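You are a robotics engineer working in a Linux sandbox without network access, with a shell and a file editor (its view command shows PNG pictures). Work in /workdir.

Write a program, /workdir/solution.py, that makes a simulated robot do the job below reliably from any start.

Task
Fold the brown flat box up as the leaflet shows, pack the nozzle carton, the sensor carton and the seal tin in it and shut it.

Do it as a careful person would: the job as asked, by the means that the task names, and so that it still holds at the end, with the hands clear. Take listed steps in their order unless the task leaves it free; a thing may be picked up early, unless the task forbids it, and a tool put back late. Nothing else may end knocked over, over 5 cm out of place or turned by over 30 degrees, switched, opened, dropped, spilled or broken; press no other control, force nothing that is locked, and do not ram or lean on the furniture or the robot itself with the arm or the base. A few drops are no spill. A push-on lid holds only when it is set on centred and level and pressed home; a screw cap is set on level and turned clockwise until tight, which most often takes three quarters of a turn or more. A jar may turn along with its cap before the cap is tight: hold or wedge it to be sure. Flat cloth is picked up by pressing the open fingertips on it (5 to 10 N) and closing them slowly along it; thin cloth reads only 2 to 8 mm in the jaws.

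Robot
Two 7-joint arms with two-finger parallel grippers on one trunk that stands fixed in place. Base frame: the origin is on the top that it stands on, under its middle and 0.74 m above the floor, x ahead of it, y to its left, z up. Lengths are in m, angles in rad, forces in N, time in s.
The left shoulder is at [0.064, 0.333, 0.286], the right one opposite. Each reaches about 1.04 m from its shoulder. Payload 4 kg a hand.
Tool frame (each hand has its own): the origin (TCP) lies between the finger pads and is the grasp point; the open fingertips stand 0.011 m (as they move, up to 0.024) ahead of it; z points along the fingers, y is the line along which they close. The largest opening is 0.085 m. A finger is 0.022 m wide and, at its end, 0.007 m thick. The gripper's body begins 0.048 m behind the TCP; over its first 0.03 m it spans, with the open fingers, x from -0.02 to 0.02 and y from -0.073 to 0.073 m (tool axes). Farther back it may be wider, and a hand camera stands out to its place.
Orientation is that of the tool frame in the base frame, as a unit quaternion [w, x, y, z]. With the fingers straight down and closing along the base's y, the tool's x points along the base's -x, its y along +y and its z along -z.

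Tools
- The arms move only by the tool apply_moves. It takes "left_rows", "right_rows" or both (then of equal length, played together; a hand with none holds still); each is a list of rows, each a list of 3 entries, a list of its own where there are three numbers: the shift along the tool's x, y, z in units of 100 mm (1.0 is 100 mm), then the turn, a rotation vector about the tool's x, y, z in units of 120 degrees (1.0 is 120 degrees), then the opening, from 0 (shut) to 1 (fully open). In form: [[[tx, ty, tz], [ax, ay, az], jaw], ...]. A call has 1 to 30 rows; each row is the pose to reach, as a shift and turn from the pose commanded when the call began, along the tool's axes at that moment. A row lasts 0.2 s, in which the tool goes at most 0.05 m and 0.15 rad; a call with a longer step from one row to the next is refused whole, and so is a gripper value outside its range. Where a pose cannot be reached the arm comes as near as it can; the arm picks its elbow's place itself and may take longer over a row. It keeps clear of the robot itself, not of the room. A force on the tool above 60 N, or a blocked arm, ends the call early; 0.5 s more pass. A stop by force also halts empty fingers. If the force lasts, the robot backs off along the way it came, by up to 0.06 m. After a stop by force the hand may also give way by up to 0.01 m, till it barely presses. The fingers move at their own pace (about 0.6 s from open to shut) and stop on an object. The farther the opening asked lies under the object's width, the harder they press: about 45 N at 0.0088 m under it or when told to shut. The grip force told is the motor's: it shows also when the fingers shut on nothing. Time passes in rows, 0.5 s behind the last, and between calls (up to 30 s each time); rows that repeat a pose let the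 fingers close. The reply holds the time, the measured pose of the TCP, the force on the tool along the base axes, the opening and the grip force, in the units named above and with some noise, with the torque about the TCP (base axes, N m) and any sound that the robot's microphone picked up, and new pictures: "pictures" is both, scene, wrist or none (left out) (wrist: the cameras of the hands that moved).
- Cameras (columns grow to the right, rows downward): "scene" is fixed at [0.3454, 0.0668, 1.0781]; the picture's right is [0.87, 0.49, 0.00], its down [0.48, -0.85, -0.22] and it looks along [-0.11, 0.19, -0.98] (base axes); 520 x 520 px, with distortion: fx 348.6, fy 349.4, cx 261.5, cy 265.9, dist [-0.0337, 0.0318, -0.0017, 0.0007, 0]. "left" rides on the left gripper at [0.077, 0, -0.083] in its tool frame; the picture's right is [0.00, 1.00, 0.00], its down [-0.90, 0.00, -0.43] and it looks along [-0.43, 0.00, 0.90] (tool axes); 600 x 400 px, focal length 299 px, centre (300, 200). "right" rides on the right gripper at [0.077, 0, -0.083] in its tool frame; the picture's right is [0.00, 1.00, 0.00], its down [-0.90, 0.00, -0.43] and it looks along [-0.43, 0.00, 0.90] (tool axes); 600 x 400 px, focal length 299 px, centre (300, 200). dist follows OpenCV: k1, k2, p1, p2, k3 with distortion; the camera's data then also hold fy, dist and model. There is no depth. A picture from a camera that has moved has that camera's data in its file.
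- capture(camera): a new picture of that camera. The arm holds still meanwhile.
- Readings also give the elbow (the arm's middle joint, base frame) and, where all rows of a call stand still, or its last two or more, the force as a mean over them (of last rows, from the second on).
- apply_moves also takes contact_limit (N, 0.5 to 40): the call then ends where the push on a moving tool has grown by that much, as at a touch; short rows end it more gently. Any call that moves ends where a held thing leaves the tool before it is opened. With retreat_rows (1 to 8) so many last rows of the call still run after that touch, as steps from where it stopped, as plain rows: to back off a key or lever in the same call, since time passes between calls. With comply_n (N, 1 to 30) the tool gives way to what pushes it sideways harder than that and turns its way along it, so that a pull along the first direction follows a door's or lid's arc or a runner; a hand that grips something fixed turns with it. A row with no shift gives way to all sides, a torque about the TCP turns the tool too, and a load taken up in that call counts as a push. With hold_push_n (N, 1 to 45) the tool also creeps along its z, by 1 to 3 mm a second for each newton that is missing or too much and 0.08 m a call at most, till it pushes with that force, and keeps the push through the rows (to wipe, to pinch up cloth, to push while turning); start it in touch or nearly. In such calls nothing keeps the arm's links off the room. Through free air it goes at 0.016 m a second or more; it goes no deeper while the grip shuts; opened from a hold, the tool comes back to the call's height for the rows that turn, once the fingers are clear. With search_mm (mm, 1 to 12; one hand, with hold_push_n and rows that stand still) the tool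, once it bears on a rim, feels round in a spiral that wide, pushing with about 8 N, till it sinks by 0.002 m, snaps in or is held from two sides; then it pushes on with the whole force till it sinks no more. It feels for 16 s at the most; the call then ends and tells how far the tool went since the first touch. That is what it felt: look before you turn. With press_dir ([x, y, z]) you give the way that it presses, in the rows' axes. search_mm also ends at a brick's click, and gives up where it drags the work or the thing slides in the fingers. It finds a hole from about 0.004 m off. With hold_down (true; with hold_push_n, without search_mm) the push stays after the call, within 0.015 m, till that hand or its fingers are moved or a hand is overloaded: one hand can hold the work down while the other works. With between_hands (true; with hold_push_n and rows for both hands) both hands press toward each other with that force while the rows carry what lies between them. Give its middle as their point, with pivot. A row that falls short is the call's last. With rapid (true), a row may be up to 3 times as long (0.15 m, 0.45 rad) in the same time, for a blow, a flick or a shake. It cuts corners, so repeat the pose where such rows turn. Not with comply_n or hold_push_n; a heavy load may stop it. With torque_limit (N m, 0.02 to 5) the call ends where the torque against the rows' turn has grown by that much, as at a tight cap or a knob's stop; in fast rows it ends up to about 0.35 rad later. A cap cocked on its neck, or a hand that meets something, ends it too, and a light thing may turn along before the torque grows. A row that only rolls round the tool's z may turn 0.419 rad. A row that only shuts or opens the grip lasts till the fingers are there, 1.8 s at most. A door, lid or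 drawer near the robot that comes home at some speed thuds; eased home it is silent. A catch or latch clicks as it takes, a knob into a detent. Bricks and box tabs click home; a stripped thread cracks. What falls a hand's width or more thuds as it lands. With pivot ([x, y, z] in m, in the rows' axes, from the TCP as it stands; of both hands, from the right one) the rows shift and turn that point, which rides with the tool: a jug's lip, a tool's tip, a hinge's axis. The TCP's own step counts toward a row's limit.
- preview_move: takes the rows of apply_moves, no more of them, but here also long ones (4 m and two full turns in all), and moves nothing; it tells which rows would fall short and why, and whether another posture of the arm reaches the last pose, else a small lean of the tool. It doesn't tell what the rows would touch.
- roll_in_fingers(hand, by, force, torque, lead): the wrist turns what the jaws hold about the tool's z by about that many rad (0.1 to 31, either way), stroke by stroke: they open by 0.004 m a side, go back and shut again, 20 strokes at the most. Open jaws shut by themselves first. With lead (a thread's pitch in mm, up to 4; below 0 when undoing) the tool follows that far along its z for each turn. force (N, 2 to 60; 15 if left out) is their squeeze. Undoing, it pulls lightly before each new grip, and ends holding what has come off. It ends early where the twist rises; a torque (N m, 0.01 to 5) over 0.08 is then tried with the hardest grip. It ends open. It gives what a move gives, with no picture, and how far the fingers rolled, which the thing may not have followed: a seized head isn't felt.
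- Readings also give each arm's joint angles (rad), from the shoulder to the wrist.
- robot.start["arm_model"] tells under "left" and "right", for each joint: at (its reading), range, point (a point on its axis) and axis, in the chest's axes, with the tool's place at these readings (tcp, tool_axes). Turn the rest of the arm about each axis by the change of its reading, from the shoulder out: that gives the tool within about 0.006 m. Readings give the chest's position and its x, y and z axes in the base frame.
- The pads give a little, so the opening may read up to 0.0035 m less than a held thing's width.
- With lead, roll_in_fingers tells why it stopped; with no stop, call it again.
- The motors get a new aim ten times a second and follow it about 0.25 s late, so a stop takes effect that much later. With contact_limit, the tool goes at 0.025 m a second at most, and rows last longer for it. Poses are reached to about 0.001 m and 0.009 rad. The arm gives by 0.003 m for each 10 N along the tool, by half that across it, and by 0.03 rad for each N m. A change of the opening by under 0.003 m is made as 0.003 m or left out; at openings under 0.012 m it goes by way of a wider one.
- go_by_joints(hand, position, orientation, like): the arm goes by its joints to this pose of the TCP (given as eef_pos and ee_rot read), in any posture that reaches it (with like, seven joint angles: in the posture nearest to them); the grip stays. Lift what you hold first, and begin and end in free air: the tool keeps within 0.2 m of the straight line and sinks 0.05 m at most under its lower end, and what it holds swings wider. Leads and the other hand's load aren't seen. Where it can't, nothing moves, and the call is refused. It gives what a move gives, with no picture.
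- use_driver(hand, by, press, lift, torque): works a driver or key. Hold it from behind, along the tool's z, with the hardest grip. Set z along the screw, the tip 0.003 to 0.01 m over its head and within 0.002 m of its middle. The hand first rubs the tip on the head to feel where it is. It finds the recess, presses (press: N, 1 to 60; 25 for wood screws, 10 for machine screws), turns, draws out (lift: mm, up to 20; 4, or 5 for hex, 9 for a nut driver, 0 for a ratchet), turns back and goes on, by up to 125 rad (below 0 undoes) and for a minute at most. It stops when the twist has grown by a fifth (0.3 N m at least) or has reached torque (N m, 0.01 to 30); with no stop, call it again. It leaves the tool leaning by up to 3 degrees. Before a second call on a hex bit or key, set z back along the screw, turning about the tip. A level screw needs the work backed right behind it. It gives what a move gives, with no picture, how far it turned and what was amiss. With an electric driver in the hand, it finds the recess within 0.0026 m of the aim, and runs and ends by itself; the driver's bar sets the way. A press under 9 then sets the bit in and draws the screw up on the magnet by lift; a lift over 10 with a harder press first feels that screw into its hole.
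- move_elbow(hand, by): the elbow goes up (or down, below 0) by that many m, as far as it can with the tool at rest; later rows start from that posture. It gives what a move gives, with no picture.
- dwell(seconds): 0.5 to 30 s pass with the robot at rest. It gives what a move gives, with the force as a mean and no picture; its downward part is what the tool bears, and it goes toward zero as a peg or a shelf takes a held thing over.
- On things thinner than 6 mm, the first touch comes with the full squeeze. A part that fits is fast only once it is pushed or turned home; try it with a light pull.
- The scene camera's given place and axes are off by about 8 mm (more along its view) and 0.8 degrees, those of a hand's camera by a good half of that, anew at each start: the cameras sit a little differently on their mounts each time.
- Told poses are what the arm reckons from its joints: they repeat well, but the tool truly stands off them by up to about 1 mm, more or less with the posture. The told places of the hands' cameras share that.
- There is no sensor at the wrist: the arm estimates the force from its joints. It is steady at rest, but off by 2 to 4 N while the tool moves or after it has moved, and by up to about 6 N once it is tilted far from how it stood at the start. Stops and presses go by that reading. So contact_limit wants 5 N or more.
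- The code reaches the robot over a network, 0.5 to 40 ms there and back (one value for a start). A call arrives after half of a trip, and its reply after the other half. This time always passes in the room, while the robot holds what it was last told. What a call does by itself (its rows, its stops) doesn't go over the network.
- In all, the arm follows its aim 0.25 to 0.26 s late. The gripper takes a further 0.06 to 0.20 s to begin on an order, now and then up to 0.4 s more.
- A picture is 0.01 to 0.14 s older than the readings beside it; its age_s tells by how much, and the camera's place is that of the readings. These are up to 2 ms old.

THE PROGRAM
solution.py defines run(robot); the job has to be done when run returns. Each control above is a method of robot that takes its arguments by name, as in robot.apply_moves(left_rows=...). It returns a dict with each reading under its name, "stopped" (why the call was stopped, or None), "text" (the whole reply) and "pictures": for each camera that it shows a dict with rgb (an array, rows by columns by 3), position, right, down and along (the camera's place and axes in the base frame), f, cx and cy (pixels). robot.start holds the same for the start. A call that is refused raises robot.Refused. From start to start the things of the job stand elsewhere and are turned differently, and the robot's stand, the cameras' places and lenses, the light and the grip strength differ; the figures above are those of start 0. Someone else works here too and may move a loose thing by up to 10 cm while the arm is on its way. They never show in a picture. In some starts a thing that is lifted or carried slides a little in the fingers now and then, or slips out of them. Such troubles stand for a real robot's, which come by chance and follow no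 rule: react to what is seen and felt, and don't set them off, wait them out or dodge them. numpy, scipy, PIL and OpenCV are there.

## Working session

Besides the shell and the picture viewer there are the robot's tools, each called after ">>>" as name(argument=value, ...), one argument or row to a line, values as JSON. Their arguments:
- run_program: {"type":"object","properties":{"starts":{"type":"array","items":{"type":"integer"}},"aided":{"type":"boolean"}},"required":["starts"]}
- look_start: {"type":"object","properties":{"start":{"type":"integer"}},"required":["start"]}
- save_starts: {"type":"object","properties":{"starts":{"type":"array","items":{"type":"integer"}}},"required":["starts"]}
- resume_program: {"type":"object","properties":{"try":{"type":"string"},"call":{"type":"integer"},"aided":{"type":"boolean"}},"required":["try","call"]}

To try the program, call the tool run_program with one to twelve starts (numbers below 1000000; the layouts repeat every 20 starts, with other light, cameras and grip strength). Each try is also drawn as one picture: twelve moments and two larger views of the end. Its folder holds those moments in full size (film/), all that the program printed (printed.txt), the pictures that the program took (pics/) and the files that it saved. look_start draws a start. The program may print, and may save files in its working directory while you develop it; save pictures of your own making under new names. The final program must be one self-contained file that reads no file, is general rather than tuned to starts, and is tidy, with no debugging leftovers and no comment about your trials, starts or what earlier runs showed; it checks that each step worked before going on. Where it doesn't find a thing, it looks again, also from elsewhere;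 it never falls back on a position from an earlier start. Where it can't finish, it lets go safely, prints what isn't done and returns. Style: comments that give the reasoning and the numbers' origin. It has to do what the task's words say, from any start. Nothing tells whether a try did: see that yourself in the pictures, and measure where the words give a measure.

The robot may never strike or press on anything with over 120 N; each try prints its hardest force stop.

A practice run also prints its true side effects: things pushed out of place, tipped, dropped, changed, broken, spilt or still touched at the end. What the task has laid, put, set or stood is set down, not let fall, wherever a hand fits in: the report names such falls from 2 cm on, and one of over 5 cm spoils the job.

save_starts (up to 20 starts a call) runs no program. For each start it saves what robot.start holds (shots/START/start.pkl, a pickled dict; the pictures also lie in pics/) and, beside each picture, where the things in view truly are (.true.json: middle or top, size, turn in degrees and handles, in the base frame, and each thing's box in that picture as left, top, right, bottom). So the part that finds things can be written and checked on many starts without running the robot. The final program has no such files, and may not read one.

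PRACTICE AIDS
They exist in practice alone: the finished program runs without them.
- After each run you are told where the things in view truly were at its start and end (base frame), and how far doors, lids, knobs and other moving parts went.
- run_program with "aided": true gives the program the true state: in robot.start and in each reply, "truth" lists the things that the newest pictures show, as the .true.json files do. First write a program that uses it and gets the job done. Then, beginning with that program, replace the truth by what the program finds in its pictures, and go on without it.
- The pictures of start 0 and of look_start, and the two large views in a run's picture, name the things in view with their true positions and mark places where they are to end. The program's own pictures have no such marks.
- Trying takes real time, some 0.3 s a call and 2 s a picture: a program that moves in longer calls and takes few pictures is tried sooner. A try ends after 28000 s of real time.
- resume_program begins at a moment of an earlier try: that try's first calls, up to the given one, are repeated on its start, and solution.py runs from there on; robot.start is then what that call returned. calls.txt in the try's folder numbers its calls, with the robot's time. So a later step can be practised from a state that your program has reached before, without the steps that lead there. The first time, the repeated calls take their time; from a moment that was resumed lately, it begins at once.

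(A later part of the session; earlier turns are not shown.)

```bash
cd /workdir; sed -n 230,722p src/c_plan.py
```

```text
def tuck_track():
    """The side of the fingers folds the flap in by its edge, which stays 0.009 up them."""
    edges = [on_face({"back": 90, "lid": 67, "flap": f}, "flap", 0.0406) for f in (50, 60, 70, 80, 90, 98, 103)]
    return [(y + 0.009 * np.tan(rad(TUCK_LEAN)), max(z - 0.009, 0.0595), 0.004) for y, z in edges]


def wall_holds():
    """Shut fingers pressed on the wall top from outside."""
    y, z = ON_WALL
    track = [(-y, z + 0.06, 0.045), (-y, z + 0.005, 0.015), (-y, z - PRESS, 0.004)]
    strokes = []
    for spot, lean in product((0, -0.035, 0.035), (0, 12, -12, 22, -22)):
        R = downward(-Y, TUCK_LEAN, lean)
        strokes.append(Stroke(fingertip_path(X * spot, -Y, track, R), R, 0.0002 * abs(lean) + 0.05 * abs(spot)))
    return strokes


def holds(x_range, y_range, obstacles, rows=4):
    """Both fingertips pressed on the card within these bounds, clear of the card that stands or will rise."""
    tree, balls = cKDTree(obstacles), tool_balls(HOLD_GAP)
    strokes = []
    for roll, lean in product(rad(np.arange(0, 360, 45)), (0, 12, -12, 24, -24)):
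        R = downward(heading(roll), lean)
        spread = np.abs(R[:2, 1]) * (HOLD_GAP + FINGER) / 2
        for x, y in product(np.linspace(x_range[0] + spread[0], x_range[1] - spread[0], 4),
                            np.linspace(y_range[0] + spread[1], y_range[1] - spread[1], rows)):
            p = np.array([x, y, CARD + PAD * abs(R[2, 0])]) - tip(HOLD_GAP) * R[:, 2]
            column = np.vstack([p + Z * up + balls[:, :3] @ R.T for up in (0, 0.02, 0.04)])
            if (tree.query(column)[0] - np.tile(balls[:, 3], 3)).min() > 0.005:
                ways = [(p + Z * 0.06, HOLD_GAP, 0.045), (p + Z * 0.005, HOLD_GAP, 0.015), (p - Z * PRESS, HOLD_GAP, 0.004)]
                strokes.append(Stroke(ways, R, 0.0002 * abs(lean)))
    return strokes


def swept(angles, name, folds):
    """The card that stands, and the room that one panel passes through."""
    return raised(np.vstack([card_points({**angles, name: fold}) for fold in folds]))


# ---------------------------------------------------------------------------------------------
# Choosing among the variants. A margin is the least room left, in m.
# ---------------------------------------------------------------------------------------------

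ROOMY = 0.02  # more room than this counts for nothing


class Room:
    """What stands on the bench besides the box."""

    def __init__(self):
        self.leaflet = (2, 0, 0)  # middle of its front edge, and the way in which it leans back; far off till seen
        self.bench = None  # x from, x to, y from, y to
        self.items = {}  # name: place
        self.failed = Counter()  # by item, hand and lean: how often the arm fell short

    def on_bench(self, points):
        """How far the points lie inside the bench's edges."""
        x0, x1, y0, y1 = self.bench
        return np.minimum(points[..., :2] - [x0, y0], [x1, y1] - points[..., :2]).min(axis=-1)

    @staticmethod
    def robot_distance(points):
        """To the arm bases with the upper arms above, and to the mast, which leans back by 1 in 4; all are 0.1 across."""
        x, y, z = np.moveaxis(points, -1, 0)
        return np.minimum(np.hypot(x - 0.06, np.abs(y) - 0.33), np.hypot(x + 0.25 * z, y)) - 0.05

    def leaflet_distance(self, points):
        """It is 0.42 wide, 0.193 deep and 0.265 tall, and its face slopes back by 0.52 in 1."""
        depth, across, z = np.moveaxis(unplaced(self.leaflet, points), -1, 0)
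        return np.maximum.reduce([np.abs(across) - 0.21, (0.52 * z - depth) / 1.127, z - 0.265, depth - 0.193])

    def item_distance(self, points, name):
        local = np.abs(unplaced(self.items[name], points)) - [*np.array(ITEMS[name]) / 2, ITEM_HEIGHT]
        return local.max(axis=-1)

    def hand_distance(self, points, items=()):
        # The robot's own guard keeps 0.008 more. The pegboard stands beyond the limits in x, before or behind.
        x = points[..., 0]
        return np.minimum.reduce([self.robot_distance(points) - 0.008, self.leaflet_distance(points), 0.56 - x, x + 0.27]
                                 + [self.item_distance(points, name) for name in items])

    def card_margin(self, points, place, items=()):
        """Flat card slips under the rims of the arm bases and the mast; standing card does not."""
        points = placed(place, points)
        margins = [self.robot_distance(raised(points)).min(initial=1), self.leaflet_distance(points).min(),
                   self.on_bench(placed(place, PANELS["base"].outline)).min() + OVERHANG]
        return min(margins + [self.item_distance(points, name).min() for name in items])


OVERHANG = 0.03  # the base may stand out over the bench's edge by a sixth of its width


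class Variants:
    """The variants of a stroke, with the room that each takes up on its way, and down and up from travel height."""

    def __init__(self, strokes):
        self.strokes = strokes
        self.cost = np.array([s.cost for s in strokes])
        self.camera = np.array([s.R[:, 0] for s in strokes])
        self.spot = np.array([s.ways[len(s.ways) // 2][0] for s in strokes])
        telling = self._telling(strokes[0].ways)
        balls, tcps = [], []
        for ways, R, _ in strokes:
            poses = [ways[i][:2] for i in telling]
            ends = [ways[0]] + [ways[-1]] * (len(ways) > 3)
            poses += [(np.array([p[0], p[1], z]), gap) for p, gap, _ in ends for z in (0.16, 0.24, HIGH)]
            balls.append(np.vstack([hand_balls(p, R, gap) for p, gap in poses]))
            tcps.append([p for p, _ in poses])
        self.balls, self.tcps = np.array(balls), np.array(tcps)
        self.wrists = self.tcps - WRIST * np.array([s.R[:, 2] for s in strokes])[:, None]

    @staticmethod
    def _telling(ways):
        chosen = [0]
        for i, (p, _, _) in enumerate(ways):
            if min(np.linalg.norm(p - ways[j][0]) for j in chosen) > 0.025:
                chosen.append(i)
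        lowest = int(np.argmin([p[2] for p, _, _ in ways]))
        return sorted({*chosen, lowest})

    def margins(self, hand, place, room, items=(), card=None):
        reach = reach_margin(hand, placed(place, self.wrists), (self.camera @ rot(Z * place[2]).T)[:, None])
        # The robot's own guard keeps the TCP 0.075 off a line in the mast's front, and 0.12 off the other shoulder.
        x, y, z = np.moveaxis(placed(place, self.tcps), -1, 0)
        guarded = np.minimum(np.hypot(x - 0.046 + 0.25 * z, y) - 0.075, np.hypot(x - 0.06, y + SHOULDER[hand][1]) - 0.12)
        margin = np.minimum(np.minimum(reach, guarded).min(axis=1), ROOMY)
        able = margin > 0
        balls = self.balls[able]
        points = placed(place, balls[..., :3])
        clear = room.hand_distance(points, items)
        if card is not None:
            clear = np.minimum(clear, card.query(points)[0] + 0.005)  # the fingers are flatter than their balls
        margin[able] = np.minimum(margin[able], (clear - balls[..., 3]).min(axis=1, initial=1))
        return margin


def reach_margin(hand, wrist, camera):
    """The elbow folds till the wrist is 0.245 from the shoulder; the last joint ends with the camera toward it.

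    The arm would meet the mast 100 degrees in from straight ahead; the first joint ends 160 degrees out."""
    arm = wrist - SHOULDER[hand]
    facing = (unit(arm[..., :2]) * unit(camera[..., :2])).sum(axis=-1)
    inward = -arm[..., 1] * np.sign(SHOULDER[hand][1])
    off_mast = np.maximum(arm[..., 0] + 0.19 * inward + 0.01, -0.09 - inward)
    return np.minimum.reduce([(np.hypot(arm[..., 0], arm[..., 1]) - 0.24) / 2, (0.72 - np.linalg.norm(arm, axis=-1)) / 2,
                              (facing + 0.9) / 10, off_mast / 3])


def to_segment(points, start, ends):
    """Distances from j groups of points to the k segments from start to ends: the least in each group."""
    way = ends - start
    offset = points - start
    along = np.clip(offset @ way.T / (way ** 2).sum(-1), 0, 1)
    return np.linalg.norm(offset[:, :, None] - along[..., None] * way, axis=-1).min(axis=1)


Plan = namedtuple("Plan", "score hand stroke hold fold choice", defaults=[None] * 5)
NO_PLAN = Plan(-1)


def best_of(plans):
    return max(plans, key=lambda plan: plan.score, default=NO_PLAN)


def plan_alone(variants, places, room, items=(), card=None):
    """The best hand and variant for a stroke that has to fit at all these places."""
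    best = NO_PLAN
    for hand in HANDS:
        margin = np.min([variants.margins(hand, place, room, items, card) for place in places], axis=0)
        score = np.where(margin > 0.002, margin - variants.cost, -1)
        if score.max() > best.score:
            best = Plan(score.max(), hand, variants.strokes[score.argmax()])
    return best


class Fold:
    """A stroke of one hand while the other holds the box down. A lift gives the outward side of the edge it pushes."""

    def __init__(self, strokes, holding, card, edge=None, lever_limit=0.04):
        self.work, self.hold, self.card, self.edge = Variants(strokes), Variants(holding), card, edge
        still = self.hold.balls[:, :len(tool_balls(0)) * 2]
        self.apart = np.array([self._apart(balls, still) for balls in self.work.balls])
        self.cost = self.work.cost[:, None] + self.hold.cost
        self.pressed = np.array([[p + R @ [0, side * gap / 2, tip(gap)] for side in (1, -1)]
                                 for (*_, (p, gap, _)), R, _ in holding])
        if edge is not None:
            self.feet = np.array([s.ways[AT_EDGE - 2][0] + tip(0) * s.R[:, 2] for s in strokes])
            # A push that passes the holding fingers far off would turn the blank under them.
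            lever = np.abs((self.feet[:, None] - self.pressed.mean(axis=1)) @ np.cross(edge, Z))
            self.cost = self.cost + 0.05 * lever + np.maximum(lever - lever_limit, 0)

    @staticmethod
    def _apart(moving, still):
        moving = moving[moving[:, 3] > 0.015]
        still = still[:, still[0, :, 3] > 0.015]
        square = (still[..., :3] ** 2).sum(-1)[..., None] + (moving[:, :3] ** 2).sum(-1) - 2 * still[..., :3] @ moving[:, :3].T
        return (np.sqrt(np.maximum(square, 0)) - still[..., 3:] - moving[:, 3]).min(axis=(1, 2))

    def plan(self, place, room, items=()):
        best = NO_PLAN
        if room.card_margin(self.card, place, items) < 0.002:
            return best
        for hand in HANDS:
            other = OTHER[hand]
            work = self.work.margins(hand, place, room, items)
            if self.edge is not None:
                # The fingertip presses on the bench. Just off the bench it would catch on that edge, not the card's.
                inside = room.on_bench(placed(place, self.feet))
                work[(inside < -0.004) & (inside > -0.036)] = -1
            j = np.flatnonzero(work > 0)
            if not len(j):
                continue
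            hold = self.hold.margins(other, place, room, items)
            k = np.flatnonzero((hold > 0) & (room.on_bench(placed(place, self.pressed)).min(axis=1) > 0.004))
            if not len(k):
                continue
            # The forearms run from the wrists toward their bases, and may neither cross nor pass the other wrist.
            moving = placed(place, self.work.wrists[j])[..., :2]
            still = placed(place, self.hold.wrists[k, 0])[:, :2]
            forearms = np.minimum(to_segment(moving, SHOULDER[other][:2], still),
                                  to_segment(still[:, None], SHOULDER[hand][:2], moving[:, 0]).T) - 0.115
            uncrossed = (np.sign(SHOULDER[hand][1]) * (moving[:, :1, 1] - still[:, 1]) + 0.05) / 5
            # The robot's own guard keeps the flange 0.125 from the other upper arm.
            flanges = placed(place, (self.work.wrists[j, -1:] + self.work.tcps[j, -1:]) / 2)
            upper_arm = to_segment(flanges, SHOULDER[other], high_elbow(other, placed(place, self.hold.wrists[k, 0]))) - 0.13
            margin = np.minimum.reduce([self.apart[np.ix_(j, k)], forearms, uncrossed, upper_arm, np.minimum(work[j, None], hold[k])])
            score = np.where(margin > 0, margin - self.cost[np.ix_(j, k)], -1)
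            a, b = np.unravel_index(np.argmax(score), score.shape)
            if score[a, b] > best.score:
                best = Plan(score[a, b], hand, self.work.strokes[j[a]], self.hold.strokes[k[b]], self, (j[a], k[b]))
        return best

    def distrust(self, plan):
        """A stroke that has failed is next tried in another variant, if there is one."""
        self.cost[plan.choice[0]] += 0.006
        self.cost[:, plan.choice[1]] += 0.006


BASE = (-0.072, 0.072), (-0.066, 0.066)  # where fingertips are well on the base
LID = (-0.068, 0.068), (0.145, 0.27)
SIDES = ("side+", "side-")
UPRIGHTS = ("upright+", "upright-")
EARS = ("front ear+", "front ear-", "back ear+", "back ear-")
FRONT_EDGES = ("front+", "front-")
WINGS = ("wing+", "wing-")
WALLS_UP = dict.fromkeys(SIDES, 86)
EARS_IN = {**WALLS_UP, **dict.fromkeys(EARS, 85)}
TRAY = {**EARS_IN, **dict.fromkeys(SIDES + EARS[:2], 90), **ROLLED}
READY = {**TRAY, **dict.fromkeys(WINGS, 93), "flap": 60}


def outcomes(name):
    """Where a step leaves the panels that it moves: if it works, and if it fails half way."""
    if name in SIDES:
        return [{name: 84, "front ear" + name[-1]: -40, "back ear" + name[-1]: -40}]
    if name in EARS + WINGS:
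        return [{name: 94}]
    if name in ("inner", "seat"):
        return [ROLLED, {"front": 50, "top": 40, "inner": 50}]
    return {"front": [{"front": 23}], "flap": [{"flap": 63}], "back": [{"back": 22}],
            "lid": [{"back": 88, "lid": 92, "flap": 88}, {"back": 48, "lid": 42, "flap": 55}]}.get(name, [])


def ears_at(folds):
    return raised(np.vstack([card_points({**WALLS_UP, **dict.fromkeys(EARS, fold)}) for fold in folds]))


@lru_cache(None)
def fold_for(name, flat=True):
    """The fold that brings this panel up, whichever of its fellows stand already."""
    outward = PANELS[name].outward if name in PANELS else None
    edge = outward if flat else None
    if name in SIDES:
        strokes = flap_strokes(name, WALL, (0, -0.03, 0.03, -0.06, 0.06), 162, flat)
        holding = holds(*BASE, swept(WALLS_UP, name, range(15, 165, 15)))
        return Fold(strokes, holding, swept({}, name, range(15, 165, 15)), edge)
    if name in EARS:
        card = np.vstack([swept(EARS_IN, name, range(0, 180, 15)), ears_at(range(-45, 110, 25))])
        holding = holds(BASE[0], sorted(outward[1] * np.array([0.06, -0.18])), card, 6)
        # Folding the side wall over has bent the ear outward, to about -43 degrees.
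        return Fold(ear_strokes(name, -55 if flat else 3), holding, swept(WALLS_UP, name, (-30, 0, 30, 60)))
    if name in FRONT_EDGES:
        card = swept(EARS_IN, "front", range(15, 75, 10))
        return Fold(front_strokes(SIGN[name[-1]]), holds(*BASE, np.vstack([card, ears_at([103])]), 5), card, SIGN[name[-1]] * X, 0.125)
    if name == "back":
        return Fold(back_strokes(), wall_holds(), swept(READY, "back", range(0, 70, 8)))
    if name == "lid":
        strokes = pushes(np.zeros(3), Y, (0, -0.035, 0.035), sum(LID_STAGES, []), [1], (0, 12, -12, 22, -22, 30, -30))
        return Fold(strokes, wall_holds(), swept(READY, "back", range(20, 95, 8)))
    if name == "flap":
        # The flap must stay springy: its push on the front wall is all that keeps the lid shut.
        strokes = flap_strokes(name, 0.0406, (0, -0.025, 0.025, -0.05, 0.05), 118, flat)
    else:
        strokes = flap_strokes(name, 0.0413, (0.014, -0.012, 0.04), 164, flat)
    holding = holds(*LID, swept(READY, name, range(15, 180, 15)))
    return Fold(strokes, holding, swept(TRAY, name, range(15, 105, 15)), edge)


@lru_cache(None)
def roll_for(front, top, inner):
    card = np.vstack([swept(EARS_IN, "front", range(30, 105, 15)), swept({**EARS_IN, "front": 90}, "top", range(30, 180, 30))])
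    strokes = roll_strokes(max(front, 22), top, inner) if top + inner < 100 else reroll_strokes(front)
    return Fold(strokes, holds(BASE[0], (0, 0.115), np.vstack([card, ears_at([103])]), 5), card)


@lru_cache(None)
def seats(pinching):
    """Shut fingers pressed on the wall top, to click its tabs into the base; if need be, after another pinch."""
    track = [(-0.0705, 0.11, 0.055, 0.045), *STRADDLE, *PINCH_HOME, *RELEASE] if pinching else []
    track += [(-0.0775, RIM + 0.06, 0.0, 0.045), (-0.0775, RIM + 0.006, 0.0, 0.015), (-0.0775, RIM - 0.005, 0.0, 0.003)]
    return Variants(jaw_strokes((0, -0.03, 0.03), track))


@lru_cache(None)
def drags():
    """The flat blank has nothing to grip. It follows fingertips pressed on it with about 9 N, by 0.6 of their way."""
    strokes = holds((-0.05, 0.05), (-0.045, 0.045), Z[None] * 9, 3)
    return Variants([Stroke(ways[:2] + [(ways[2][0] + Z * (PRESS - 0.004), HOLD_GAP, 0.004)], R, cost) for ways, R, cost in strokes])


@lru_cache(None)
def pinches(name):
    """Grips on a standing side wall, which set it upright, and by which the box is slid."""
    strokes = []
    for spot, side, lean in product((0, -0.04, 0.04), (1, -1), (0, 15, -15, 30, -30)):
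        R = downward(Y * side, lean)
        p = np.array([SIGN[name[-1]] * 0.0865, spot, 0.026 + PAD * abs(R[2, 0])]) - tip(0) * R[:, 2]
        strokes.append(Stroke([(p + Z * 0.06, 0.04, 0.045), (p, 0.04, 0.012)], R, 0.0002 * abs(lean) + 0.05 * abs(spot)))
    return Variants(strokes)


def between(a, b, fraction):
    return np.array(a) + fraction * np.array([b[0] - a[0], b[1] - a[1], wrap(b[2] - a[2])])


def standing(angles):
    return [side for side in SIDES if angles[side] > 60]


class Slides:
    """The places to which the box can be slid from start, on a lattice, and the shortest ways there."""
    SCALE = np.array([1, 1, 0.2])  # a turn moves the blank's far parts by about 0.2 m a radian

    def __init__(self, angles, start, room):
        self.square = np.round(start[2] / np.pi) * np.pi
        points, sides = card_points(angles), standing(angles)
        yaws = self.square + rad(np.arange(-56, 57, 7)) if sides else [start[2]]
        lattice = product(np.arange(0.02, 0.31, 0.015), np.arange(-0.3, 0.31, 0.025), yaws)
        places = np.array([start, *lattice])
        # The blank's middle of mass stays well on the bench.
        margin = np.array([min(room.card_margin(points, place), room.on_bench(placed(place, points.mean(axis=0))) - 0.035)
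                           for place in places])
        # The box may begin in a tight spot; it may then stay as tight while it leaves.
        near = np.linalg.norm((places - start) * self.SCALE, axis=1) < 0.06
        able = margin > np.where(near, min(margin[0] - 0.001, 0.005), 0.005)
        self.places, self.margin = places[able], margin[able]
        self.in_way = [{name for name in room.items if room.item_distance(placed(place, points), name).min() < 0.006}
                       for place in self.places]
        self.in_way[0] = set()
        options = list(product(HANDS, [pinches(side) for side in sides] or [drags()]))
        self.strokes = [(hand, stroke) for hand, variants in options for stroke in variants.strokes]
        self.cost = np.concatenate([variants.cost for _, variants in options])
        self.grips = np.array([np.concatenate([variants.margins(hand, place, room) for hand, variants in options])
                               for place in self.places])
        i, j = cKDTree(self.places * self.SCALE).query_pairs(0.04, output_type="ndarray").T
        held = ((self.grips[i] > 0.002) & (self.grips[j] > 0.002)).any(axis=1)
        i, j = i[held], j[held]
        toll = 1 + 100 * np.maximum(0.015 - self.margin, 0) + 3 * np.array([len(names) for names in self.in_way])
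        length = np.linalg.norm((self.places[i] - self.places[j]) * self.SCALE, axis=1) * (toll[i] + toll[j]) / 2
        graph = coo_matrix((length + 1e-6, (i, j)), shape=(len(toll),) * 2)
        self.length, self.previous = dijkstra(graph, directed=False, indices=0, return_predecessors=True)

    def way(self, end):
        way = [end]
        while way[0]:
            way.insert(0, self.previous[way[0]])
        return way

    def plan(self, way, longest):
        """The grip that takes the box farthest along the way, and the places that it passes."""
        margins = np.minimum.accumulate(self.grips[way])
        gone = np.linalg.norm((self.places[way] - self.places[0]) * self.SCALE, axis=1)
        count = np.sum((margins.max(axis=1) > 0.002) & (np.maximum.accumulate(gone) < longest))
        score = np.where(margins[count - 1] > 0.002, margins[count - 1] - self.cost, -1)
        return Plan(score.max(), *self.strokes[score.argmax()]), self.places[way[:count]]


# Where the items go, in the box's frame: a finger's room apart, clear of the wings, which come down
# along the side walls, and of the flap, which swings in behind the front wall.
SLOTS = {"nozzle carton": (-0.031, -0.009), "sensor carton": (-0.014, 0.047), "seal tin": (0.043, -0.010)}
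# The steep leans reach in under the own shoulder. Beyond 43 toward the camera, that would meet the bench.
GRIP_LEANS = (0, 8, -8, 17, -17, 30, -30, 43, -43, -55)


@lru_cache(None)
def grips(name, slack, floor):
    """The jaws round an item's width, open by slack more, with their ends just over the floor that it lies on."""
    width = ITEMS[name][1]
    strokes = []
    for roll, lean in product(range(0, 360, 30 if name == "seal tin" else 180), GRIP_LEANS):
        R = downward(heading(rad(roll)), lean)
        p = Z * (floor + 0.004 + PAD * abs(R[2, 0])) - tip(width) * R[:, 2]
        ways = [(p + Z * 0.08, width + slack, 0.045), (p + Z * 0.03, width + slack, 0.02), (p, width + slack, 0.008)]
        strokes.append(Stroke(ways, R, 0.0002 * abs(lean)))
    return Variants(strokes)


Carry = namedtuple("Carry", "score hand take put target choice", defaults=[None] * 5)


def obstacles(box, angles, contents):
    """Points on the card that stands, and on the items in the box."""
    tops = [placed(place, item_corners(name, 0.01)) for name, place in contents.items()]
    return placed(box, np.vstack([raised(card_points(angles)), [9, 9, 9]] + tops))


def plan_carry(name, target, room, card, floor, hands=HANDS):
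    """The hand and the grips to take an item and to set it down at target; the lean has to be the same in both."""
    card = cKDTree(card)
    others = [other for other in room.items if other != name]
    ends = [(grips(name, slack, floor(place)), place) for slack, place in ((0.02, room.items[name]), (0.008, target))]
    best = Carry(-1)
    for hand in hands:
        scores = []
        for variants, place in ends:
            margin = variants.margins(hand, place, room, others, card)
            scores.append(np.where(margin > 0, margin - variants.cost, -1).reshape(-1, len(GRIP_LEANS)))
        worse = np.minimum(*(score.max(axis=0) for score in scores)) - [0.015 * room.failed[name, hand, lean] for lean in GRIP_LEANS]
        lean = worse.argmax()
        if worse[lean] > best.score:
            take, put = (variants.strokes[score[:, lean].argmax() * len(GRIP_LEANS) + lean] for (variants, _), score in zip(ends, scores))
            best = Carry(worse[lean], hand, take, put, np.array(target), (name, hand, GRIP_LEANS[lean]))
    return best


def floor_at(box, angles, place):
    x, y, _ = unplaced(box, [place[0], place[1], 0])
    return CARD if abs(x) < 0.0865 and -0.0815 < y < (0.28 if angles.get("back", 0) < 10 else 0.0815) else 0.0


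def plan_draw(name, middle, axes, room, card):
    """Shut fingertips pressed on an item draw it to where there is more room. One that stands or leans goes flat on the way."""
    up = axes[:, 2] * np.sign(axes[2, 2])
    corners = body_corners(name, middle, axes)
    steep = up[2] < 0.6
    spot = middle + up * ITEM_HEIGHT / 2
    if steep:
        spot = corners[corners[:, 2] > corners[:, 2].max() - 0.018].mean(axis=0) * [1, 1, 0] + Z * corners[:, 2].max()
    others = [other for other in room.items if other != name]
    ways = np.array([heading(a) for a in rad(range(0, 360, 15))])
    paths = middle * [1, 1, 0] + ways[:, None] * np.arange(0.025, 0.08, 0.01)[:, None]
    free = np.minimum.reduce([cKDTree(card[:, :2]).query(paths[..., :2])[0], room.hand_distance(paths, others), room.on_bench(paths)])
    worth = np.minimum.accumulate(np.minimum(free, 0.06), axis=1).mean(axis=1) + 0.02 * (np.abs(ways @ up) if up[2] < 0.2 else ways @ up)
    way = ways[worth.argmax()] * (0.055 if steep else 0.035)
    strokes = []
    for roll, lean in product(rad(range(0, 360, 30)), (0, 15, -15, 30, -30)):
        R = downward(heading(roll), lean)
        p = spot - tip(0) * R[:, 2]
        track = [(p + Z * 0.06, 0.0, 0.045), (p + Z * 0.025, 0.0, 0.015), (p - Z * 0.012, 0.0, 0.004), (p + way, 0.0, 0.002)]
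        strokes.append(Stroke(track, R, 0.0003 * abs(lean)))
    return plan_alone(Variants(strokes), [np.zeros(3)], room, others, cKDTree(card))


LENS = np.array([0.077, 0, -0.083])
LENS_AXES = np.array([[0, 1, 0], [-0.9, 0, -0.43], [-0.43, 0, 0.9]])  # right, down and along, in the tool's axes


def plan_view(hand, points, room, rolls=(0, 40, -40, 80, -80), apart_from=()):
    """A score and a pose at travel height from which the hand's camera shows the most of these points, the most squarely."""
    middle = (points.min(axis=0) + points.max(axis=0)) / 2
    points = points[::len(points) // 60 + 1]
    out = middle - SHOULDER[hand]
    bearing = np.clip(np.arctan2(out[1], out[0]), -0.6, 0.6)
    p = (grid((-0.16, 0.17), (-0.16, 0.17), 0.04, HIGH) + middle * [1, 1, 0]).reshape(-1, 3)
    best = -np.inf, None, None
    for roll, lean in product(rolls, (0, 15, -12)):
        R = downward(heading(bearing + rad(roll)), lean)
        eye, wrist = p + R @ LENS, p - WRIST * R[:, 2]
        rays = points - eye[:, None]
        right, down, along = np.moveaxis(rays @ R @ LENS_AXES.T, -1, 0)
        shown = (np.abs(right) < 0.95 * along) & (down > -0.63 * along) & (down < 0.13 * along)
        shown &= room.robot_distance(points - rays * np.linspace(0.1, 0.8, 5)[:, None, None, None]).min(axis=0) > 0
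        score = shown.mean(axis=1) - 0.6 * np.linalg.norm((eye - middle)[:, :2], axis=1) - 0.0004 * abs(roll)
        for view in apart_from:
            score += 1.5 * np.minimum(np.linalg.norm(eye - view.eye, axis=1), 0.15)
        balls = tool_balls(OPEN)
        clear = (room.hand_distance(p[:, None] + balls[:, :3] @ R.T) - balls[:, 3]).min(axis=1)
        reach = reach_margin(hand, wrist, R[:, 0])
        off_other = np.linalg.norm((wrist - SHOULDER[OTHER[hand]])[:, :2], axis=1) > 0.22
        score[(clear < 0.015) | (reach < -0.01) | ~off_other | (np.linalg.norm(wrist - SHOULDER[hand], axis=1) > 0.7)] = -np.inf
        if score.max() > best[0]:
            best = score.max(), p[score.argmax()], R
    return best
```

```bash
cd /workdir; cat src/a_geometry.py
```

```text
import re
from collections import Counter, namedtuple
from contextlib import suppress
from functools import cached_property, lru_cache, partial
from itertools import combinations, product

import cv2
import numpy as np
from scipy.optimize import least_squares, minimize
from scipy.sparse import coo_matrix
from scipy.sparse.csgraph import dijkstra
from scipy.spatial import cKDTree
from scipy.spatial.transform import Rotation

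rad = np.radians
X, Y, Z = np.eye(3)


class Snag(Exception):
    """A step did not go as planned; the hands back off and it is tried again."""


class OutOfReach(Snag):
    """An arm fell short of a pose."""


class GiveUp(Exception):
    """The job cannot be finished."""


def unit(v):
    v = np.asarray(v, float)
    return v / np.maximum(np.linalg.norm(v, axis=-1, keepdims=True), 1e-12)


def rot(vector):
    return cv2.Rodrigues(np.asarray(vector, float))[0]


def rot_vector(R):
    return Rotation.from_matrix(R).as_rotvec()


def wrap(angle):
    return (angle + np.pi) % (2 * np.pi) - np.pi


def heading(angle):
    return np.array([np.cos(angle), np.sin(angle), 0.0])


def apart(a, b):
    """The distance along the bench."""
    return np.hypot(a[0] - b[0], a[1] - b[1])


def placed(place, points):
    """Points given in the frame of a thing that lies at place = (x, y, yaw)."""
    return np.asarray(points) @ rot(Z * place[2]).T + [place[0], place[1], 0]


def unplaced(place, points):
    return (np.asarray(points) - [place[0], place[1], 0]) @ rot(Z * place[2])


def downward(camera_side, lean_x=0.0, lean_y=0.0):
    """Fingers down, the tool's x along camera_side, the wrist leant toward its x and y (degrees)."""
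    x = unit(camera_side)
    return np.column_stack([x, np.cross(-Z, x), -Z]) @ rot(-Y * rad(lean_x)) @ rot(X * rad(lean_y))


# ---------------------------------------------------------------------------------------------
# The blank. Its frame has the origin under the middle of the base, +y toward the lid. The
# outline and the creases are measured from straight-down pictures of the flat blank.
# ---------------------------------------------------------------------------------------------

CARD = 0.003  # thickness; the creases turn about its middle
Panel = namedtuple("Panel", "parent crease outward outline")


def _panels():
    def mirrored(half):
        return half + [(-x, y) for x, y in half[::-1]]

    def panel(parent, crease, outward, outline, side=1):
        flip = np.array([side, 1, 1])
        points = np.array([(x, y, 0) for x, y in outline[::side]]) / 1000 * flip + Z * CARD / 2
        return Panel(parent, np.array([*crease, 0]) / 1000 * flip + Z * CARD / 2, outward * flip, points)

    # In mm, each outline counter-clockwise.
    panels = {
        "base": panel(None, (0, 0), Y, mirrored([(86.5, -81.5), (86.5, 81.5)])),
        "front": panel("base", (0, -81.5), -Y, mirrored([(87.7, -130.7), (87.7, -81.5)])),
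        "top": panel("front", (0, -130.7), -Y, mirrored([(84, -137.3), (84, -130.7)])),
        "inner": panel("top", (0, -137.3), -Y, mirrored(
            [(30.5, -184.4), (31, -187.6), (63.5, -187.6), (64, -184.4), (80.6, -184.4), (83.6, -137.3)])),
        "back": panel("base", (0, 81.5), Y, mirrored([(86.5, 81.5), (86.5, 130.7)])),
        "lid": panel("back", (0, 130.7), Y, mirrored([(83, 130.7), (83, 283.7)])),
        "flap": panel("lid", (0, 283.7), Y, mirrored([(77.5, 283.7), (66, 325.6)])),
    }
    for side, tag in ((1, "+"), (-1, "-")):
        panels["side" + tag] = panel(
            "base", (86.5, 0), X, [(86.5, -78), (135.7, -78), (135.7, 78), (86.5, 78)], side)
        panels["front ear" + tag] = panel(
            "side" + tag, (112, -78), -Y, [(89.5, -138.3), (123.5, -138.3), (134, -118), (134, -78), (89.5, -78)], side)
        panels["back ear" + tag] = panel(
            "side" + tag, (112, 78), Y, [(89.5, 78), (134, 78), (134, 115.3), (123.8, 135.3), (89.5, 135.3)], side)
        panels["wing" + tag] = panel(
            "lid", (82, 207), X,
            [(82, 137), (95.3, 141.6), (111, 158.6), (123.3, 183.3), (123.3, 262.7), (82, 277.6)], side)
    return panels


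PANELS = _panels()
AXES = {name: np.cross(panel.outward, Z) for name, panel in PANELS.items()}
SIGN = {"+": 1, "-": -1}
ROLLED = {"front": 90, "top": 80, "inner": 99}  # the folds of the finished front wall


def rolled(angles):
    return ROLLED.items() <= angles.items()


def panel_frames(angles):
    """For each panel the turn and shift that take it from the flat blank to the given folds (degrees)."""
    frames = {}
    for name, panel in PANELS.items():
        if panel.parent is None:
            frames[name] = np.eye(3), np.zeros(3)
            continue
        R, t = frames[panel.parent]
        fold = rot(AXES[name] * rad(angles.get(name, 0)))
        frames[name] = R @ fold, R @ (panel.crease - fold @ panel.crease) + t
    return frames


def along_outline(outline, spacing):
    """Evenly spread points on a closed outline, and the direction of the outline at each."""
    points, directions = [], []
    for a, b in zip(outline, np.roll(outline, -1, axis=0)):
        count = max(1, round(np.linalg.norm(b - a) / spacing))
        points += [a + (b - a) * (i + 0.5) / count for i in range(count)]
        directions += [unit(b - a)] * count
    return np.array(points), np.array(directions)


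RIMS = {name: np.vstack([along_outline(panel.outline, 0.012)[0], panel.outline]) for name, panel in PANELS.items()}


def card_points(angles, names=PANELS):
    """Points on the rims of the panels, in the box's frame."""
    return np.vstack([RIMS[name] @ R.T + t for name, (R, t) in panel_frames(angles).items() if name in names])


def raised(points):
    return points[points[:, 2] > 0.008]


ITEM_HEIGHT = 0.02
ITEMS = {"nozzle carton": (0.075, 0.044), "sensor carton": (0.085, 0.034), "seal tin": (0.051, 0.051)}


# ---------------------------------------------------------------------------------------------
# The robot
# ---------------------------------------------------------------------------------------------

HANDS = ("left", "right")
OTHER = {"left": "right", "right": "left"}
SHOULDER = {"left": np.array([0.06, 0.33, 0.286]), "right": np.array([0.06, -0.33, 0.286])}
WRIST = 0.3095  # from the arm model: the wrist's axes cross this far behind the TCP
OPEN = 0.085
PAD = 0.011  # half a finger's width
FINGER = 0.007  # its thickness at the end
HIGH = 0.32  # TCP height for travel: the fingertips pass over the leaflet's top (0.265)
SETTLING = 5  # s; a bent crease takes its set with a time constant of about 3 s
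REST, INSIST = 0, -1  # given as a way's step: the hand waits there; or first makes up for the arm's give


def tip(gap):
    """How far the fingertips stand ahead of the TCP: they swing on 57 mm links, from 0.011 to 0.024."""
    sine = gap / 2 / 0.05715 - 0.1028
    return 0.024 + 0.05715 * (np.sqrt(1 - sine ** 2) - 0.9947)


@lru_cache(None)
def tool_balls(gap):
    """The hand, its camera and the arm up to the wrist as balls (x, y, z, radius) in the tool frame."""
    half, end = gap / 2, tip(gap)
    balls = [(0, 0, -0.075, 0.040), (0, 0, -0.115, 0.043), (0.077, 0, -0.088, 0.031), (0.05, 0, -0.118, 0.028)]
    balls += [(0, 0, -back, 0.049) for back in (0.165, 0.215, 0.265, WRIST)]
    for s in (-1, 1):
        balls += [(0, s * (half + 0.002), end - 0.010, 0.011), (0, s * (half + 0.005), end - 0.030, 0.013),
                  (0, s * (half + 0.014), end - 0.053, 0.018), (0, s * (0.043 + 0.12 * gap), -0.062, 0.022),
                  (0.058, s * 0.02, -0.155, 0.033)]
    return np.array(balls)


def hand_balls(p, R, gap):
    balls = tool_balls(gap)
    return np.column_stack([p + balls[:, :3] @ R.T, balls[:, 3]])


def high_elbow(hand, wrist):
    """Where the elbow is when it is right up. The arm's links are 0.421 and 0.314 long."""
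    way, span = unit(wrist - SHOULDER[hand]), np.linalg.norm(wrist - SHOULDER[hand], axis=-1, keepdims=True)
    along = (0.421 ** 2 - 0.314 ** 2 + span ** 2) / (2 * span)
    return SHOULDER[hand] + along * way + np.sqrt(np.maximum(0.421 ** 2 - along ** 2, 0)) * unit(Z - way * way[..., 2:])


def arm_balls(hand, p, R, gap, elbow=None):
    """The whole arm as balls in the base frame."""
    wrist = p - WRIST * R[:, 2]
    elbow = high_elbow(hand, wrist) if elbow is None else elbow
    links = np.vstack([np.linspace(wrist, elbow, 6)[1:], np.linspace(elbow, SHOULDER[hand], 7)[1:]])
    return np.vstack([hand_balls(p, R, gap), np.column_stack([links, np.full(11, 0.05)])])


def ball_gap(a, b):
    return (np.linalg.norm(a[:, None, :3] - b[:, :3], axis=-1) - a[:, 3:] - b[:, 3]).min()


def to_polar(hand, p, R):
    """A pose as the arm sees it: bearing and reach of the wrist, height, lean, and roll from the bearing."""
    wrist = p - WRIST * R[:, 2] - SHOULDER[hand]
    outer = np.sign(SHOULDER[hand][1]) * 0.9  # the way behind the shoulder leads round its outer side
    bearing = outer + wrap(np.arctan2(wrist[1], wrist[0]) - outer)
    local = rot(-Z * bearing) @ R
    lean = unit(np.cross(-Z, local[:, 2])) * np.arccos(np.clip(-local[2, 2], -1, 1))
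    x = rot(-lean) @ local[:, 0]
    return np.array([bearing, np.hypot(wrist[0], wrist[1]), p[2], lean[0], lean[1], np.arctan2(x[1], x[0])])


def from_polar(hand, polar):
    bearing, reach, height, lean_x, lean_y, roll = polar
    R = rot(Z * bearing) @ rot([lean_x, lean_y, 0]) @ downward(heading(roll))
    p = SHOULDER[hand] + reach * heading(bearing) + WRIST * R[:, 2]
    return np.array([p[0], p[1], height]), R


class Arms:
    """Moves the hands through poses in the base frame, keeping track of what each was last told."""
    ROWS = 30  # the most that a call takes

    def __init__(self, robot, room):
        self.robot, self.room = robot, room
        self.reading = robot.start
        self.p, self.R, self.gap = {}, {}, {}
        self.clicks = 0
        for hand in HANDS:
            self.p[hand], self.R[hand] = self.measured(hand)
            self.gap[hand] = min(OPEN, self.opening(hand))

    def measured(self, hand):
        w, x, y, z = self.reading[hand + "_ee_rot"]
        return np.array(self.reading[hand + "_eef_pos"], float), Rotation.from_quat([x, y, z, w]).as_matrix()

    def force(self, hand):
        return np.array(self.reading[hand + "_contact_force"], float)

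    def opening(self, hand):
        return self.reading[hand + "_finger_gap"]

    def give(self, hand):
        """The arm yields to a load by about 1 mm for 2 N, which tells the load better than the force reading."""
        return self.measured(hand)[0] - self.p[hand]

    def balls(self, hand):
        return arm_balls(hand, self.p[hand], self.R[hand], self.gap[hand], self.reading[hand + "_elbow"])

    def rows(self, hand, poses):
        p0, R0 = self.p[hand], self.R[hand]
        return [[(R0.T @ (p - p0) / 0.1).tolist(), (rot_vector(R0.T @ R) / rad(120)).tolist(), float(gap / OPEN)]
                for p, R, gap in poses]

    def play(self, hand, poses, carrying=False, **options):
        """Goes through (p, R, gap) poses, one a row. Returns False if a contact limit ended the move."""
        other = OTHER[hand]
        while poses:
            batch, poses = poses[:self.ROWS], poses[self.ROWS:]
            try:
                self.reading = self.robot.apply_moves(**{hand + "_rows": self.rows(hand, batch)}, **options)
            except self.robot.Refused as refusal:
                raise Snag(f"a move was refused: {refusal}") from None
            self.p[hand], self.R[hand], self.gap[hand] = batch[-1]
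            text, stopped = self.reading["text"], self.reading["stopped"]
            self.clicks += " ".join(re.findall(r"heard: (.*)", text)).count("click")
            if not stopped and "out of reach" not in text:
                continue
            row = re.search(r"row (\d+)", stopped or text)
            done = min(int(row.group(1)), len(batch)) if row else len(batch)
            self.p[hand], self.R[hand], self.gap[hand] = *self.measured(hand), batch[done - 1][2]
            if not stopped:
                raise OutOfReach(f"the {hand} hand did not reach its pose")
            # A stop leaves both hands where they are, and so also ends the other's push.
            pushing = self.p[other], self.R[other]
            self.p[other], self.R[other] = self.measured(other)
            if "left the tool" in stopped and not carrying:
                # Card that was only pressed on counts as held; leaving it is meant.
                if np.linalg.norm(pushing[0] - self.p[other]) > 0.003:
                    self.go(other, *pushing, step=0.005)
                rest = batch[done - 1:] + poses
                poses = self.line(hand, *rest[0], step=0.02) + rest[1:]
            elif "contact_limit" in options and "passed its limit" not in stopped and "left the tool" not in stopped:
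                return False
            else:
                raise Snag(stopped.split(";")[0])
        return True

    def line(self, hand, p, R=None, gap=None, step=0.04, start=None):
        """Poses on a straight line, within the 0.05 m and 0.15 rad that a row may go."""
        p0, R0, gap0 = start or (self.p[hand], self.R[hand], self.gap[hand])
        turn = rot_vector(R0.T @ (R0 if R is None else R))
        count = max(1, int(np.ceil(max(np.linalg.norm(p - p0) / step, np.linalg.norm(turn) / min(0.13, 5 * step)))))
        return [(p0 + (p - p0) * f, R0 @ rot(turn * f), gap0 if gap is None else gap)
                for f in np.arange(1, count + 1) / count]

    def go(self, hand, p, R=None, gap=None, step=0.04, **options):
        return self.play(hand, self.line(hand, np.asarray(p, float), R, gap, step), **options)

    def follow(self, hand, ways, R, **options):
        """Goes through (point, gap, step a row) ways with the tool's orientation fixed."""
        poses = []
        for p, gap, step in ways:
            if step > 0:
                poses += self.line(hand, p, R, gap, step, poses[-1] if poses else None)
                continue
            if not self.play(hand, poses, **options):
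                return False
            poses = []
            if step == INSIST:
                self.insist(hand)
            self.reading = self.robot.dwell(seconds=SETTLING)
        return self.play(hand, poses, **options)

    def insist(self, hand):
        """Pushes on till the hand truly is where it was sent."""
        aim = self.p[hand]
        for _ in range(3):
            short = aim - self.measured(hand)[0]
            if np.linalg.norm(short) < 0.002 or np.linalg.norm(self.force(hand)) > 35:
                break
            self.go(hand, self.p[hand] + short, step=0.003)

    def grip(self, hand, gap):
        self.play(hand, [(self.p[hand], self.R[hand], gap)])

    def rise(self, hand, height=HIGH, **options):
        """Straight up. Where the wrist then meets the other arm's elbow, the hand steps aside from it."""
        for steps_left in (2, 1, 0):
            x, y, z = self.p[hand]
            try:
                if z < height - 0.002:
                    self.follow(hand, [(np.array([x, y, min(height, z + 0.03)]), None, 0.015),
                                       (np.array([x, y, height]), None, 0.045)], None, **options)
                return
            except OutOfReach:
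                if not steps_left or self.p[hand][2] < 0.15 or "other arm" not in self.reading["text"]:
                    raise
                away = unit((self.p[hand] - self.reading[OTHER[hand] + "_elbow"]) * [1, 1, 0])
                self.go(hand, self.p[hand] + 0.04 * away, **options)

    def route(self, hand, start, end, gap):
        """The least room on the best way from one pose to another, and its rows.

        It leads round the arm's own base, never rolling the camera past the shoulder, where the last
        joint ends. The robot does not keep its hands off each other or off the room, so bearing,
        reach and the hand's own turn are each timed early, evenly or late, whichever passes best."""
        a, b = to_polar(hand, *start), to_polar(hand, *end)
        other = self.balls(OTHER[hand])

        def poses(timing, count):
            f = np.arange(count + 1)[:, None] / count
            shares = np.hstack([f, np.minimum(2 * f, 1), np.maximum(2 * f - 1, 0)])
            polar = a + (b - a) * shares[:, [timing[0] % 3, timing[1], 0, *[timing[2]] * 3]]
            if timing[0] == 3:  # the wrist takes the chord, as far as the shoulder lets it
                x, y, _ = ((1 - f) * a[1] * heading(a[0]) + f * b[1] * heading(b[0])).T
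                polar[:, 0], polar[:, 1] = np.arctan2(y, x), np.maximum(np.hypot(x, y), min(a[1], b[1], 0.26))
            return [from_polar(hand, row) for row in polar]

        best = -1, None, None
        chords = [(3, 0, turn) for turn in range(3)] if abs(a[0] - b[0]) < 2.8 else []
        for timing in chords + list(product(range(3), repeat=3)):
            path = poses(timing, 16)
            balls = np.vstack([arm_balls(hand, *pose, gap) for pose in path[1:-1]])
            near = np.vstack([hand_balls(*pose, gap) for pose in path[1:-1]])
            room = min(ball_gap(balls, other) - 0.01, (self.room.hand_distance(near[:, :3]) - near[:, 3]).min())
            if room > best[0] + 0.002:
                best = room, timing, path
            if room > 0.025:
                break
        room, timing, path = best
        longest = max(max(np.linalg.norm(p1 - p0) / 0.045, np.linalg.norm(rot_vector(R0.T @ R1)) / 0.135)
                      for (p0, R0), (p1, R1) in zip(path, path[1:]))
        return room, [(*pose, gap) for pose in poses(timing, max(1, int(np.ceil(longest * 16))))[1:]]

    def swing(self, hand, p, R, gap=None):
        self.rise(hand)
        self.travel(hand, self.route(hand, (self.p[hand], self.R[hand]), (p, R), self.gap[hand] if gap is None else gap)[1])

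    def travel(self, hand, poses, **options):
        """The arm answers a roll of the hand by swinging its elbow out of line, so that is raised again on the way."""
        while poses:
            rolls = np.array([to_polar(hand, p, R)[5] for p, R, _ in poses]) - to_polar(hand, self.p[hand], self.R[hand])[5]
            count = max(1, np.sum(np.maximum.accumulate(np.abs(rolls)) < 0.8))
            self.play(hand, poses[:count], **options)
            poses = poses[count:]
            self.raise_elbow(hand)
        # Rows are steps from the pose last commanded, so a stop can leave an offset; in free air it shows.
        p, R = self.measured(hand)
        if np.linalg.norm(p - self.p[hand]) > 0.002 or np.linalg.norm(rot_vector(R.T @ self.R[hand])) > 0.015:
            self.p[hand], self.R[hand] = p, R

    def raise_elbow(self, hand):
        """With the upper arm upright, the first joint can wind up; reaching out from there would flip the arm over."""
        bearing = to_polar(hand, self.p[hand], self.R[hand])[0] * np.sign(SHOULDER[hand][1])
        if abs(self.reading[hand + "_joint angles"][0] + bearing) > 1.25 and self.p[hand][2] > HIGH - 0.01:
            self.elbow_up(hand)
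        astray = high_elbow(hand, self.p[hand] - WRIST * self.R[hand][:, 2]) - self.reading[hand + "_elbow"]
        if np.linalg.norm(astray) > 0.04:
            try:
                self.reading = self.robot.move_elbow(hand=hand, by=float(astray[2] + 0.02))
            except self.robot.Refused as refusal:
                print(f"The {hand} elbow stays where it is: {refusal}")

    def make_way(self, hand, points):
        """Takes this hand up and out to its own side, the farther, the nearer the other comes with these points."""
        side = np.sign(SHOULDER[hand][1])
        bearing = np.interp((side * np.asarray(points)[..., 1]).max(), [-0.2, 0.05, 0.25], rad([-25, 10, 55]))
        now = to_polar(hand, self.p[hand], self.R[hand])
        self.rise(hand)
        if side * now[0] < bearing - 0.05:
            self.swing(hand, *from_polar(hand, [side * bearing, 0.31, HIGH, 0, 0, np.clip(now[5], -2.2, 2.2)]))

    def elbow_up(self, hand):
        """Takes the plain posture, with the whole arm in one upright plane."""
        polar = to_polar(hand, self.p[hand], self.R[hand])
        side = np.sign(SHOULDER[hand][1])
        x, y, z, w = Rotation.from_matrix(self.R[hand]).as_quat()
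        like = [-side * polar[0], 0.1, 0, 1.7, 0, 1.3, -side * polar[5]]
        try:
            self.reading = self.robot.go_by_joints(hand=hand, position=self.p[hand].tolist(),
                                                   orientation=[float(v) for v in (w, x, y, z)],
                                                   like=[float(v) for v in like])
        except self.robot.Refused as refusal:
            print(f"The {hand} arm keeps its posture: {refusal}")
```

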